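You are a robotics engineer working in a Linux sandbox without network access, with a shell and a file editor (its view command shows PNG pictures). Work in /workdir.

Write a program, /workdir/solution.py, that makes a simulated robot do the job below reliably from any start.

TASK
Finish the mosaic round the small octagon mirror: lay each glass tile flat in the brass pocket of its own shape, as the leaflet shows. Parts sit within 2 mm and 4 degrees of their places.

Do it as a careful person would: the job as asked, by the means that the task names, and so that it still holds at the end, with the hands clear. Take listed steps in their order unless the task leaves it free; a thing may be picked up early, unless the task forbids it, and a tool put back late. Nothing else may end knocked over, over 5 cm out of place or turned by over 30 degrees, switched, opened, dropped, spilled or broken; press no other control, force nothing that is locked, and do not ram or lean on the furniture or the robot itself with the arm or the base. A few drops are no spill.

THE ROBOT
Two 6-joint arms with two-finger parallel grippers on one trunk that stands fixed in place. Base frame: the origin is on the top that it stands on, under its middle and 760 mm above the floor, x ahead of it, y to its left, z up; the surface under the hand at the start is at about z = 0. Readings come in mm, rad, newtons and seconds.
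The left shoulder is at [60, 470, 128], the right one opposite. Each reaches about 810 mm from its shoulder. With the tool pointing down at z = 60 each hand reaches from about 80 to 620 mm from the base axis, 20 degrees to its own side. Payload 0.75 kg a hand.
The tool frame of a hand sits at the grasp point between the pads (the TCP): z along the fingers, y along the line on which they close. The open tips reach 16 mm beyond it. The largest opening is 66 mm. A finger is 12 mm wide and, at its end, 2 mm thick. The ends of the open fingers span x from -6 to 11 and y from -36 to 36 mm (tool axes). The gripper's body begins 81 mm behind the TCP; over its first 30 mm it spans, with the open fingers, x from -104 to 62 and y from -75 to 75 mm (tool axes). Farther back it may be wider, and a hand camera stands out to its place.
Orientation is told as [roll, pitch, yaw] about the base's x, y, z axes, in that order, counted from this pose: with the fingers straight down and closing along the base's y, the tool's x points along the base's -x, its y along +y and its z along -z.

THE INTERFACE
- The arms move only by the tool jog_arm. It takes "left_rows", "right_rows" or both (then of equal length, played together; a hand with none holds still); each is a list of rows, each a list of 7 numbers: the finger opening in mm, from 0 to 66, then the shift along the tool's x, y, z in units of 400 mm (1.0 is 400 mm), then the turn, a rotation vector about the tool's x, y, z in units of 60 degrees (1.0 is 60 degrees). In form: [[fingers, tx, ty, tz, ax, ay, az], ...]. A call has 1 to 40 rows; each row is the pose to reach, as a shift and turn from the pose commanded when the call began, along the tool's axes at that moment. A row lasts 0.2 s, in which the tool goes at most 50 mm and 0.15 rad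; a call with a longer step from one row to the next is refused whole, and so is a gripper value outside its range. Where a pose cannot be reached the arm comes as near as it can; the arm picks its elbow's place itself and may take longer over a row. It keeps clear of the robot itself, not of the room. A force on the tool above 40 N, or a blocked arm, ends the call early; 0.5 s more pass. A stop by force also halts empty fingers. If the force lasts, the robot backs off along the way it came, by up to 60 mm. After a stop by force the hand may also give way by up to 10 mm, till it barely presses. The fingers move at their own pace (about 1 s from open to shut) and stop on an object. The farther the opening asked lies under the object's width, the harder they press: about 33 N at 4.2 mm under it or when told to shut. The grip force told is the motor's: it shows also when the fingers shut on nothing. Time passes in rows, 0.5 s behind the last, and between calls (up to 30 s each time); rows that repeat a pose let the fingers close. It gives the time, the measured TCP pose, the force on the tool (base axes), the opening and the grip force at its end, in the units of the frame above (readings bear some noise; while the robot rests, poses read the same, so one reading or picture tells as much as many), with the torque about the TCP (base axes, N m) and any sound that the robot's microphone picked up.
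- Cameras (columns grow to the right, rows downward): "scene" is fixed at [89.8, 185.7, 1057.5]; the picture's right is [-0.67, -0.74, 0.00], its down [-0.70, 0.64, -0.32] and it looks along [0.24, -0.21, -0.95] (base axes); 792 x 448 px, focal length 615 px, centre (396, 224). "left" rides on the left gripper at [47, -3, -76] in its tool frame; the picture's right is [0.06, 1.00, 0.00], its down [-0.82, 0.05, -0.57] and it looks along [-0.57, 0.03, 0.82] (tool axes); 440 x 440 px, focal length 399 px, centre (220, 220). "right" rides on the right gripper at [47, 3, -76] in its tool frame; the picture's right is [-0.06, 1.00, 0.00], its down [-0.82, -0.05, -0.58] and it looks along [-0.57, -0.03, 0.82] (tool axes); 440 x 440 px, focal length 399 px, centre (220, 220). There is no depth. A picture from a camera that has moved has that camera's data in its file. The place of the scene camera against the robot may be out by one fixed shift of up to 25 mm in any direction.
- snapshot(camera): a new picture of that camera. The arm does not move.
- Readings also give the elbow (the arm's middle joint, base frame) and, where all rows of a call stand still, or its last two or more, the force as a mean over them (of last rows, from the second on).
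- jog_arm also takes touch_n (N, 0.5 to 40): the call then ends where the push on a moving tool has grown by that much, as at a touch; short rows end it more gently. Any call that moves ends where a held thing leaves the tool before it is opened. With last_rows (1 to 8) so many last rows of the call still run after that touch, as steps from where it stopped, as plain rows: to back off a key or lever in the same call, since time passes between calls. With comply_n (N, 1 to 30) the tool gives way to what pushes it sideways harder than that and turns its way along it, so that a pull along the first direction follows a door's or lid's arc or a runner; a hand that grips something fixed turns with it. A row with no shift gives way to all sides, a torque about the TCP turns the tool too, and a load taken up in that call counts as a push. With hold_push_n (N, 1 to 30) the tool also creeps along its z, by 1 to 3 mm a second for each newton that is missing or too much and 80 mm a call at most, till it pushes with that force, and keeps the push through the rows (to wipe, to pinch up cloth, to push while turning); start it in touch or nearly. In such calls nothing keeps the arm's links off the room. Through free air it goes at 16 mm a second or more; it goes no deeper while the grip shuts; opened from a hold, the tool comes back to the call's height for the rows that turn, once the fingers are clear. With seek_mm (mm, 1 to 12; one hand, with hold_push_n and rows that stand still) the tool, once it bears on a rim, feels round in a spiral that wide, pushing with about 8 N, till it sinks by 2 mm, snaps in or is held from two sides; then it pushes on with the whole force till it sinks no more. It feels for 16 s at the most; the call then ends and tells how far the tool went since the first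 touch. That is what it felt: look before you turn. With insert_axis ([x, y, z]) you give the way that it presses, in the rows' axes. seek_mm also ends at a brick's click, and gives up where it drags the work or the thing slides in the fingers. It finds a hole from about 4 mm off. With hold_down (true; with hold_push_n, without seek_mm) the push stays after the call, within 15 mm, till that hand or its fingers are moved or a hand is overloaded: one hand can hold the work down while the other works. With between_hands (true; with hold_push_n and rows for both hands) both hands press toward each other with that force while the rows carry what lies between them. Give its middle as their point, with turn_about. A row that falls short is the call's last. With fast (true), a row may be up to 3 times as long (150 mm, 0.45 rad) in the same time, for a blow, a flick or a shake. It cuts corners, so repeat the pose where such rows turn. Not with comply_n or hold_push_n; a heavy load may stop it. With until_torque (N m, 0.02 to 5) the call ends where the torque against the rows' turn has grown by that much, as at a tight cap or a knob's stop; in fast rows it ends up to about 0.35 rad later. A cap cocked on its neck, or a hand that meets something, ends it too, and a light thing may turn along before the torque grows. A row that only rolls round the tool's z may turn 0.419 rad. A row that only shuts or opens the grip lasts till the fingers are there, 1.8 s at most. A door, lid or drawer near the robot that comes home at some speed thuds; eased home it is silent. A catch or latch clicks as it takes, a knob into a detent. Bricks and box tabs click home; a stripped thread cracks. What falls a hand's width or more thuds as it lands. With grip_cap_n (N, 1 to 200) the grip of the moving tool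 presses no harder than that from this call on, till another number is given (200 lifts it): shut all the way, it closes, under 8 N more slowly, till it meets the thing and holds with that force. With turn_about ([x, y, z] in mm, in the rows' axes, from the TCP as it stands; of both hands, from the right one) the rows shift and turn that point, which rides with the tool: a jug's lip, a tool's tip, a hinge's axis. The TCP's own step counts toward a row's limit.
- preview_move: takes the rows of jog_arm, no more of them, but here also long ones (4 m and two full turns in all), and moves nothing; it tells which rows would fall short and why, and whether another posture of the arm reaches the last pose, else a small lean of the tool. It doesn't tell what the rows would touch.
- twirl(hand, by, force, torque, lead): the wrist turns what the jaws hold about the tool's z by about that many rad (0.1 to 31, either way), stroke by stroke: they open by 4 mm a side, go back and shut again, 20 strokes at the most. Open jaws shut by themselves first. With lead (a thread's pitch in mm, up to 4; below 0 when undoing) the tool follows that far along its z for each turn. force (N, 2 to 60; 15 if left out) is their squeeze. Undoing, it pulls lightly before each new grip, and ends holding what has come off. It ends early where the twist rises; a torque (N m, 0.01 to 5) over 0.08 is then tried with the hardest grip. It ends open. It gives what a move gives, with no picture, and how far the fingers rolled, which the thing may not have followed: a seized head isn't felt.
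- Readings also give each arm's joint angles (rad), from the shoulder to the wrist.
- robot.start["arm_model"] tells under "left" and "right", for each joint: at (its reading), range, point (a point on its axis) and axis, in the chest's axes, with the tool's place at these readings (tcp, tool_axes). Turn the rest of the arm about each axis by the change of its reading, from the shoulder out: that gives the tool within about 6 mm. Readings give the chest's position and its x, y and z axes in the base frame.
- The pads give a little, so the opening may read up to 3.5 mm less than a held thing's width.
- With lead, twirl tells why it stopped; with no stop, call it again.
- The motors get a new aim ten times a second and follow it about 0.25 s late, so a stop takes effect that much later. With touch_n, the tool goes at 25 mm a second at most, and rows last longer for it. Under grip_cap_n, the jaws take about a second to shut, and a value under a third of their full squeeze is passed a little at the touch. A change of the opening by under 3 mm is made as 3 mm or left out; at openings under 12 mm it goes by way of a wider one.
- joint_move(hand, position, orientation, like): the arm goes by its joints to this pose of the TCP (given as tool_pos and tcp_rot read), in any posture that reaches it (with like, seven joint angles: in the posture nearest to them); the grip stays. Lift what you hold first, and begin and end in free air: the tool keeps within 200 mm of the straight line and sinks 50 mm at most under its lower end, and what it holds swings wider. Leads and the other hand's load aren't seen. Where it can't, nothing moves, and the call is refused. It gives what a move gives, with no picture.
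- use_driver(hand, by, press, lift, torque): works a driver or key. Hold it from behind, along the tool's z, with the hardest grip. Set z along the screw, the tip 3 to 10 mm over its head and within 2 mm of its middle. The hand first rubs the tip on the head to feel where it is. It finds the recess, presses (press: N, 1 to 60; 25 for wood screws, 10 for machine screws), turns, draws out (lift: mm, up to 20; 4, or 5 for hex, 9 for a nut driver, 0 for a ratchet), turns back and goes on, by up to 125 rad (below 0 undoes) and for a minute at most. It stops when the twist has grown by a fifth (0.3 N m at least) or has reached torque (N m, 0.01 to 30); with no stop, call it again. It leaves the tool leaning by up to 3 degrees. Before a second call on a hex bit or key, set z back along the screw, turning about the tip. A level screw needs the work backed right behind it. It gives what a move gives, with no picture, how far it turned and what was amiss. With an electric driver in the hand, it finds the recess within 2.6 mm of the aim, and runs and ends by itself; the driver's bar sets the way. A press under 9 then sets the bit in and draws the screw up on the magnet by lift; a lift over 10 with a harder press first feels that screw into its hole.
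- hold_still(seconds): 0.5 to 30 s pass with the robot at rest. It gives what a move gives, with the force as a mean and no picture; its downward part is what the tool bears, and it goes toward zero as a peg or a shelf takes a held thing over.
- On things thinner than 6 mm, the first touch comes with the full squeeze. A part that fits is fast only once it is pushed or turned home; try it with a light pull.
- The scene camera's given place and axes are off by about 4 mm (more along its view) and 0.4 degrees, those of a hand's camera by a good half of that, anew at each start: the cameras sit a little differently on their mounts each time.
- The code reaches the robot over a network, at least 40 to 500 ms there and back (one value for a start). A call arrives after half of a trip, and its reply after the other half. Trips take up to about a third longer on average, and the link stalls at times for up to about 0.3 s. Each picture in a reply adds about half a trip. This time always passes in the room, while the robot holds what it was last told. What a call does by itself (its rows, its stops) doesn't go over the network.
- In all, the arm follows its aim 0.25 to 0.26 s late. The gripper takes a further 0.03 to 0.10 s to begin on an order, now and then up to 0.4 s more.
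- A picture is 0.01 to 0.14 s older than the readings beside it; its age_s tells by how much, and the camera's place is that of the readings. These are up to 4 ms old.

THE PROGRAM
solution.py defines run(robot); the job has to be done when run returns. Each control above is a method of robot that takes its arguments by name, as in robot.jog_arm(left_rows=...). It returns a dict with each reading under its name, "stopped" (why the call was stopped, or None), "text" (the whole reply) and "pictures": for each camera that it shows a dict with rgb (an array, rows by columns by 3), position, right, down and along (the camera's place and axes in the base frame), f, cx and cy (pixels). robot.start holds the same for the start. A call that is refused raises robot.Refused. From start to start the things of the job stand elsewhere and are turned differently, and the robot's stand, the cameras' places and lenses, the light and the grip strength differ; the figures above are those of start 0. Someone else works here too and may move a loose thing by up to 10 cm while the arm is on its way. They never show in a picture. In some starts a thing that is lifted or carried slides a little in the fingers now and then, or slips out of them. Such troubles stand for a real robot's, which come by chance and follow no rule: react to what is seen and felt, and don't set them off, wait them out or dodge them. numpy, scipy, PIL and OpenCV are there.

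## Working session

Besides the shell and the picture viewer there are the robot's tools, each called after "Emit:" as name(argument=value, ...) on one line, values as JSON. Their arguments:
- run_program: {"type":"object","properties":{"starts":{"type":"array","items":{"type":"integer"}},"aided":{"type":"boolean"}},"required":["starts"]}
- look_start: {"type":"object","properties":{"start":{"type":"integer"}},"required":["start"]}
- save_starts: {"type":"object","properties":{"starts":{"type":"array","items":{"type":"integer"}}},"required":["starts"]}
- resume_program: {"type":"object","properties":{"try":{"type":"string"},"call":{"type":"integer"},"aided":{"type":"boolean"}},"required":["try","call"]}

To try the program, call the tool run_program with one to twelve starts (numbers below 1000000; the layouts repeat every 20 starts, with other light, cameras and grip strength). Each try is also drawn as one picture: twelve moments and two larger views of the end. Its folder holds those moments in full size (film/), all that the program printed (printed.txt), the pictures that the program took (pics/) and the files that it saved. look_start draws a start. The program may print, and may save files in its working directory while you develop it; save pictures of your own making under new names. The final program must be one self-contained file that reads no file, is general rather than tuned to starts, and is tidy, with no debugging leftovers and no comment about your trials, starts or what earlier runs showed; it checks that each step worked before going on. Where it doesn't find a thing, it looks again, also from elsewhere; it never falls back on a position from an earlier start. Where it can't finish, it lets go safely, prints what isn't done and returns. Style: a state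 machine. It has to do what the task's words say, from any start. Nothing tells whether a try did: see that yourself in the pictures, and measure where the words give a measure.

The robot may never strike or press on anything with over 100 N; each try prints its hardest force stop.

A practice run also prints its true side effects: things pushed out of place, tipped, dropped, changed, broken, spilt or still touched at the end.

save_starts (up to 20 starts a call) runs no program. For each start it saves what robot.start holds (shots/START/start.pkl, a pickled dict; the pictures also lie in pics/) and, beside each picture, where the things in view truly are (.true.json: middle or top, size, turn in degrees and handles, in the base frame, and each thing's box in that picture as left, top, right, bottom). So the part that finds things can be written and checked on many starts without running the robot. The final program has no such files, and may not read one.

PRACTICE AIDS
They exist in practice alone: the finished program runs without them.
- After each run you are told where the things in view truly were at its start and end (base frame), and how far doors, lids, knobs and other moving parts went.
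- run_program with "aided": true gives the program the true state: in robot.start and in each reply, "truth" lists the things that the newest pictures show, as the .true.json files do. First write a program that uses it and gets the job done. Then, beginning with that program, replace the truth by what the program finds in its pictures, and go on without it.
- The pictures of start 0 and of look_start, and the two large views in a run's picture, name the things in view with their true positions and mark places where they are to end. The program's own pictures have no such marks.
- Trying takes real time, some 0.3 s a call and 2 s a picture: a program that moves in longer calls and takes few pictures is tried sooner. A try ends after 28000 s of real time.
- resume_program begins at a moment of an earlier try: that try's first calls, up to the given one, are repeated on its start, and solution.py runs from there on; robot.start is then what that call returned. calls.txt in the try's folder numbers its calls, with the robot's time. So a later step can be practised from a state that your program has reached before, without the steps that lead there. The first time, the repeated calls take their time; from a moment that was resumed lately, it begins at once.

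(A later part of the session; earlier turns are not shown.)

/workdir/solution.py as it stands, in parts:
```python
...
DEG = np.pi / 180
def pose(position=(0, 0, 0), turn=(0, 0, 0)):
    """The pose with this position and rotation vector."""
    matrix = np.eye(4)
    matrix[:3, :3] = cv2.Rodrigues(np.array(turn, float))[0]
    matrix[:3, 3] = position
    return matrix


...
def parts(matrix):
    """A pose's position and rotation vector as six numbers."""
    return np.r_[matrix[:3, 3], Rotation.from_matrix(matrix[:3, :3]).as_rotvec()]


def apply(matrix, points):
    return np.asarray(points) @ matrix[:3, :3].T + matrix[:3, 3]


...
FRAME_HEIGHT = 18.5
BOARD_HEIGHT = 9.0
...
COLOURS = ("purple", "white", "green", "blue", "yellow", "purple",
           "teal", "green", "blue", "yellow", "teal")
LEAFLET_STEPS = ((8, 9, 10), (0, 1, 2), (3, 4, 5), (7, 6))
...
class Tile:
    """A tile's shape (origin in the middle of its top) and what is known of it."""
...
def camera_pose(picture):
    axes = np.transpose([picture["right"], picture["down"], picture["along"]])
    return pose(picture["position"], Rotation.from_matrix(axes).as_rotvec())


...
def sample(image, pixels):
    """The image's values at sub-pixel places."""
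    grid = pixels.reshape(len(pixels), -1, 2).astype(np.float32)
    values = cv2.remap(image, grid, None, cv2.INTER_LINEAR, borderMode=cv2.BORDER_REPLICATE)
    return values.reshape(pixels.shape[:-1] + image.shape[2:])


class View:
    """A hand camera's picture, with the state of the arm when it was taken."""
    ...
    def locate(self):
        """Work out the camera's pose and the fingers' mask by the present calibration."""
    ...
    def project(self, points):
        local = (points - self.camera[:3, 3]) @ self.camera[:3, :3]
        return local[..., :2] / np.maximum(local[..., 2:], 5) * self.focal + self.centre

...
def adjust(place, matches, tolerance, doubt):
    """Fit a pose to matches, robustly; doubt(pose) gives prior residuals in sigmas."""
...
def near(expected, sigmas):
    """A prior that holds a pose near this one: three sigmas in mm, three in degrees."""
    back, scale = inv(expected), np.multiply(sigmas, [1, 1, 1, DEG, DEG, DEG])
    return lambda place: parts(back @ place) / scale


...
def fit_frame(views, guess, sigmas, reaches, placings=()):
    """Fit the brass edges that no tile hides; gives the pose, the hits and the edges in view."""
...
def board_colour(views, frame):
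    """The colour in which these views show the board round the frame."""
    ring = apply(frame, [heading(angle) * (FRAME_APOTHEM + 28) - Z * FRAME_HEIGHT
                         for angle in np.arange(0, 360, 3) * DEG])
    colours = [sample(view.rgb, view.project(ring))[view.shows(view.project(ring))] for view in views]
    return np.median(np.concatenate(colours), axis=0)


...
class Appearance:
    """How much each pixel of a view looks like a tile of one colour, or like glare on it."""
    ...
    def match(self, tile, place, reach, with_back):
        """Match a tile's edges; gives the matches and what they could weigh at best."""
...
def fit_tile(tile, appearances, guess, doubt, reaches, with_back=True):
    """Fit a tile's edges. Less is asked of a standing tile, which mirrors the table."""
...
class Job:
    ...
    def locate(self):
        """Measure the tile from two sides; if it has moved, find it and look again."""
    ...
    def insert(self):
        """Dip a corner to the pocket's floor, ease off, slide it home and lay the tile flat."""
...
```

View /workdir/v/end82.png

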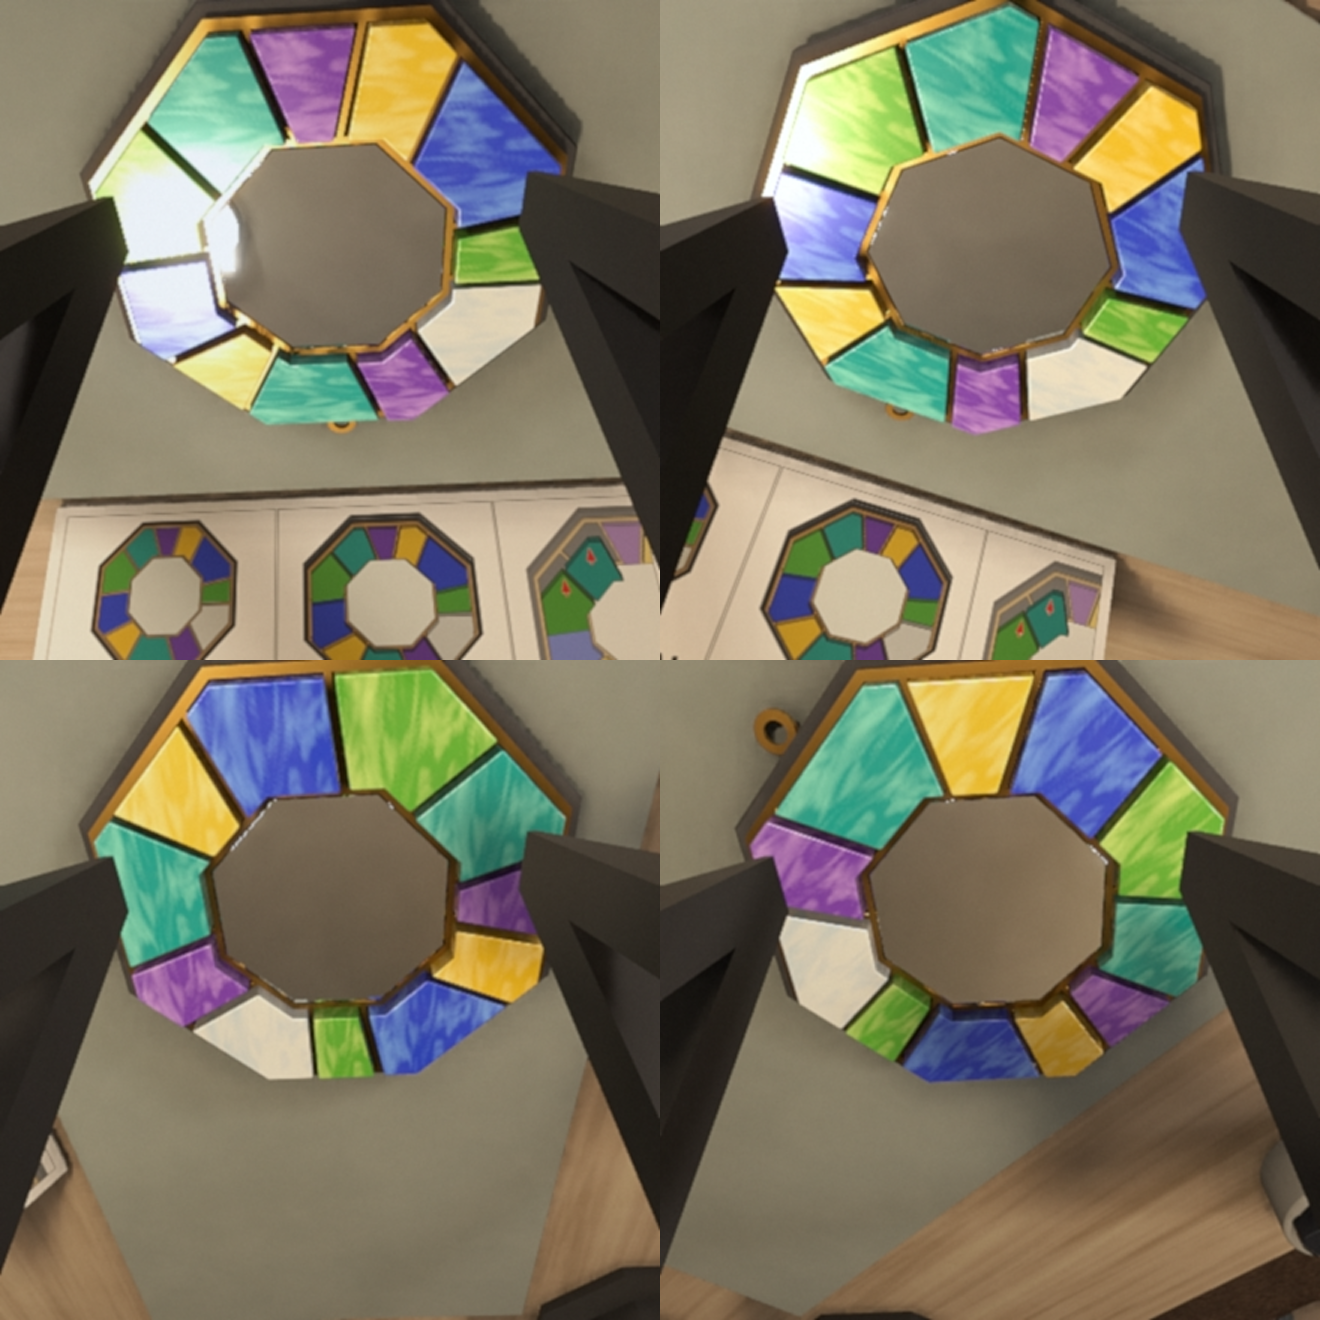

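View /workdir/v/end018.png

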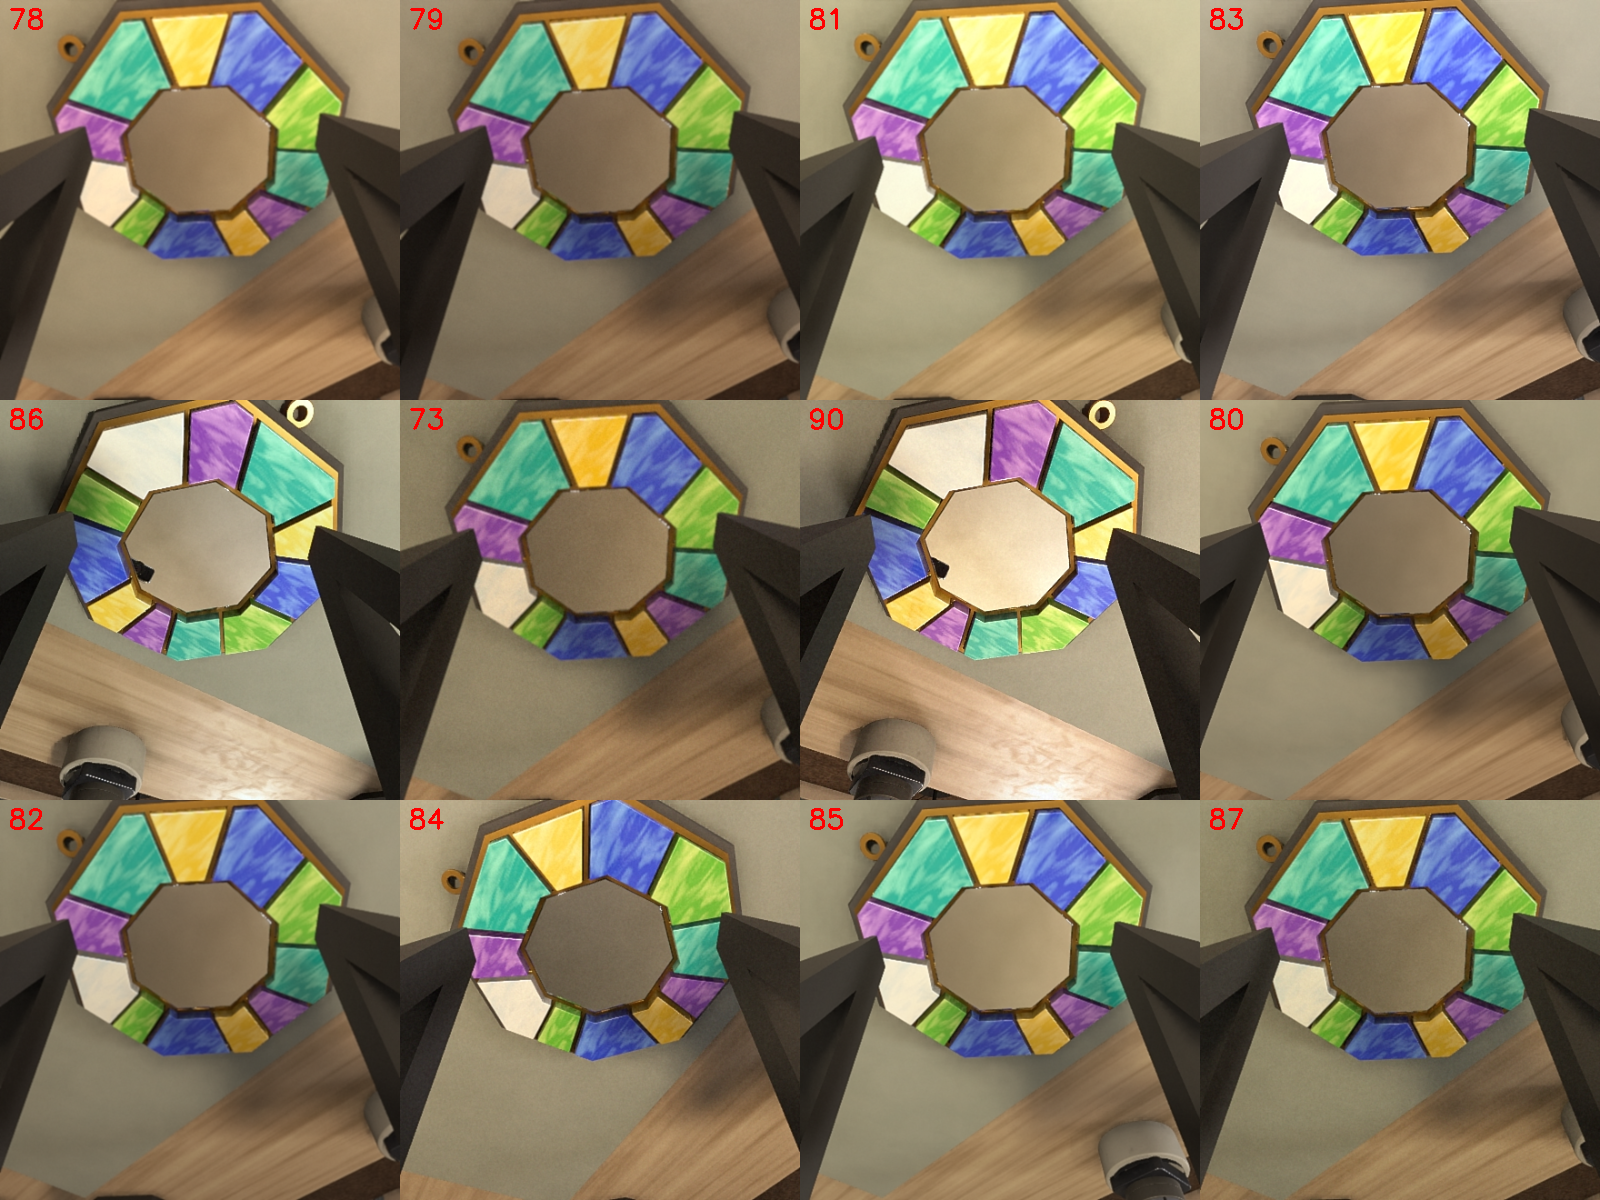

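```bash
cd /workdir && python - <<'EOF'
import numpy as np
nominal=np.array([(353,-75),(393,-61),(407,-14),(403,36),(378,72),(327,80),(279,70),(255,32),(250,-4),(260,-43),(292,-74)])-(338,0)
N=None
ends={
78:[(337,-1,-90),(353,-76,-90),(392,-62,-90),(407,-14,-90),(402,36,-90),(377,71,-90),(326,79,-90),(277,68,-89),(254,30,-89),(249,-5,-90),(260,-45,-90),(292,-76,-90)],
79:[(338,0,-90),(354,-75,-90),(393,-60,-89),(407,-14,-90),(403,36,-90),(378,72,-90),(327,79,-90),(278,70,-90),(255,31,-90),(250,-5,-90),(261,-44,-90),(293,-75,-91)],
81:[(338,1,-90),(352,-74,-90),(392,-61,-90),(407,-14,-90),(402,37,-90),(378,72,-90),(327,81,-90),(278,70,-90),(255,33,-90),(249,-3,-90),(260,-43,-90),(291,-74,-90)],
83:[(338,0,-90),(352,-75,-90),(393,-61,-90),(406,-14,-90),(402,36,-90),(377,72,-90),(326,80,-90),(278,69,-90),(254,31,-90),(249,-4,-90),(260,-44,-90),(292,-74,-90)],
86:[(327,63,-91),(341,-13,-91),(380,2,-90),(396,48,-91),(392,98,-90),(368,134,-91),(316,143,-90),(268,133,-91),(245,96,-92),(238,60,-91),(249,21,-91),(280,-11,-91)],
73:[(337,-1,-90),(352,-76,-90),(392,-63,-90),(407,-15,-90),(402,35,-90),(377,71,-90),(325,79,-90),(278,69,-90),(254,30,-91),(249,-5,-90),(259,-45,-90),(292,-76,-90)],
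90:[(323,47,-92),(337,-29,-91),(376,-15,-92),(392,31,-92),(389,81,-92),(365,117,-92),(314,128,-92),(265,119,-92),(241,81,-92),(235,46,-92),(244,6,-92),(275,-26,-92)],
80:[(338,0,-90),(353,-75,-91),(393,-61,-90),(407,-14,-90),(402,36,-90),(378,72,-91),(327,80,-90),(279,69,-90),(255,32,-90),(250,-4,-90),(261,-43,-90),(293,-75,-90)],
82:[(338,0,-90),(352,-76,-90),(393,-61,-91),N,N,(377,71,-90),N,(278,69,-90),(255,32,-90),N,(260,-44,-90),(292,-75,-90)],
84:[(338,0,-90),(352,-76,-90),(393,-61,-90),(407,-14,-90),(403,36,-90),(378,71,-90),(327,80,-90),(278,70,-90),(255,32,-90),(250,-5,-90),(261,-43,-90),(292,-74,-90)],
85:[(337,-98,-89),(353,-174,-90),(393,-159,-89),(406,-112,-90),(402,-62,-90),(376,-26,-90),(325,-18,-90),(277,-30,-89),(254,-67,-89),(249,-105,-89),(260,-142,-89),(294,-174,-89)],
87:[(338,0,-90),(353,-75,-91),(393,-61,-90),(407,-14,-90),(403,36,-90),(377,72,-90),(327,81,-90),(278,70,-90),(255,32,-90),(249,-3,-90),(260,-43,-90),(293,-74,-90)]}
for s,(m,*ts) in ends.items():
    a=np.radians(m[2]+90); R=np.array([[np.cos(a),-np.sin(a)],[np.sin(a),np.cos(a)]])
    d=[(np.linalg.norm(np.subtract(t[:2],m[:2])-R@n),abs(t[2]-m[2])) for t,n in zip(ts,nominal) if t]
    print(s,len(d),'tiles; worst mm, deg:',np.max(d,axis=0).round(1))
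EOF
md5sum solution.py runs/018_start87/solution.py
```

```text
78 11 tiles; worst mm, deg: [1.4 1. ]
79 11 tiles; worst mm, deg: [1.4 1. ]
81 11 tiles; worst mm, deg: [1.4 0. ]
83 11 tiles; worst mm, deg: [1.4 0. ]
86 11 tiles; worst mm, deg: [1.6 1. ]
73 11 tiles; worst mm, deg: [1.4 1. ]
90 11 tiles; worst mm, deg: [1.7 1. ]
80 11 tiles; worst mm, deg: [1.4 1. ]
82 7 tiles; worst mm, deg: [1.4 1. ]
84 11 tiles; worst mm, deg: [1.4 0. ]
85 11 tiles; worst mm, deg: [2.1 1. ]
87 11 tiles; worst mm, deg: [1.4 1. ]
aa9bc47d7422a4d10850fef50db5a487  solution.py
aa9bc47d7422a4d10850fef50db5a487  runs/018_start87/solution.py
```

```bash
cd /workdir && cat > dev/final_measure.py <<'EOF'
import sys, glob, json, types
import numpy as np, cv2
sys.path.insert(0, '.')
sys.dont_write_bytecode = True
from solution import *
tiles = [Tile(n) for step in LEAFLET_STEPS for n in step]
def load(f):
    pic = json.load(open(f[:-4] + '.json')); pic['rgb'] = cv2.imread(f)[..., ::-1]
    side = 'left' if 'left' in f else 'right'
    s = -1 if side == 'left' else 1
    mount = camera_pose(dict(position=[47, 3 * s, -76], right=[-0.06 * s, 1, 0], down=[-0.82, -0.05 * s, -0.575], along=[-0.57, -0.03 * s, 0.82]))
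    arm = types.SimpleNamespace(joints=None, width=66.0, mount=mount, offsets=np.zeros(6), board_colour=np.full(3, 150.))
    arm.tool = camera_pose(pic) @ inv(mount)
    arm.true_pose = lambda j: arm.tool
    return View(arm, pic)
for start, (x, y, yaw) in {85: (337, -98, 1), 82: (338, 0, 0), 87: (338, 0, 0)}.items():
    frame = pose([x, y, BOARD_HEIGHT + FRAME_HEIGHT], Z * yaw * DEG)
    views = [load(f) for f in sorted(glob.glob(f'runs/018_start{start}/pics/*.png'))[-4:]]
    good = []
    for v in views:
        v.arm.board_colour = board_colour([v], frame)
        seen = {c: Appearance(v, c) for c in set(COLOURS)}
        # rough alignment by colours
        def score(p):
            return sum(sample(seen[t.colour].tint, v.project(apply(p @ t.seat, t.pieces[:, 0] * (0.85, 0.85, 0)))).mean() for t in tiles if t.colour != 'white')
        place = max((frame @ pose([dx, dy, dz], Z * a * DEG) for dx in range(-24, 25, 4) for dy in range(-24, 25, 4) for dz in (-10, 0, 10) for a in (-6, -3, 0, 3, 6)), key=score)
        for reach in (12, 8, 6, 4, 3, 2.5):
            ms = []
            for t in tiles:
                if (e := seen[t.colour].match(t, place @ t.seat, reach, False)):
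                    m = e[0]; m.points = apply(t.seat, m.points); ms.append(m)
            place = adjust(place, ms, reach / 2.5, near(place, (30, 30, 30, 8, 8, 8)))
        # the frame's place in its plane by the brass alone
        place, hits, edges = fit_frame([v], place, (3, 3, 0.1, 0.05, 0.05, 2), (6, 4, 3, 2.5), [(t, place @ t.seat) for t in tiles])
        v.arm.tool = frame @ inv(place) @ v.arm.tool; v.locate()
        if hits > 15: good.append(v)
    out = []
    for t in tiles:
        seat = frame @ t.seat
        fit = fit_tile(t, [Appearance(v, t.colour) for v in good], seat, near(seat, (4, 4, 4, 4, 4, 4)), (8, 5, 3, 2.5), False)
        d = parts(inv(seat) @ fit.pose)
        out.append((norm(d[:2]), d[2], norm(d[3:]) / DEG, fit.share))
    out = np.array(out)
    print(start, len(good), 'views'); 
    for name, col in zip(('beside mm', 'above mm ', 'turn deg ', 'share    '), out.T): print('  ', name, col.round(1))
EOF
timeout 550 python dev/final_measure.py 2>&1 | head -30; md5sum solution.py
```

```text
85 4 views
   beside mm [0.7 0.4 0.5 0.5 0.2 0.5 0.6 0.9 0.4 0.8 0.9]
   above mm  [0.9 0.7 0.4 0.5 0.6 1.1 0.3 1.4 0.7 0.7 0.5]
   turn deg  [0.8 1.  0.9 0.9 0.3 0.6 0.7 2.  0.2 0.9 1.1]
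   share     [1.  1.  1.  1.  1.  0.9 1.  0.9 0.9 0.9 1. ]
82 4 views
   beside mm [1.  0.2 0.7 0.5 1.2 0.4 0.8 0.7 0.6 0.5 0.4]
   above mm  [1.2 0.7 0.5 0.6 0.5 0.5 0.2 0.4 0.7 0.2 0.3]
   turn deg  [0.4 1.1 0.3 0.7 0.3 0.2 0.3 0.7 0.3 1.3 0.8]
   share     [1.  0.9 1.  1.  1.  1.  1.  0.9 0.9 0.9 0.9]
87 4 views
   beside mm [0.8 0.8 0.2 0.3 0.8 0.2 0.8 0.5 1.  0.1 0.8]
   above mm  [ 0.5  0.  -0.3 -0.1  0.   0.4 -0.3 -0.  -0.1 -0.3 -0. ]
   turn deg  [0.7 0.9 0.7 0.6 0.2 0.4 0.5 0.7 0.7 1.8 0.6]
   share     [1.  1.  1.  1.  1.  0.9 1.  1.  0.9 1.  1. ]
aa9bc47d7422a4d10850fef50db5a487  solution.py
```

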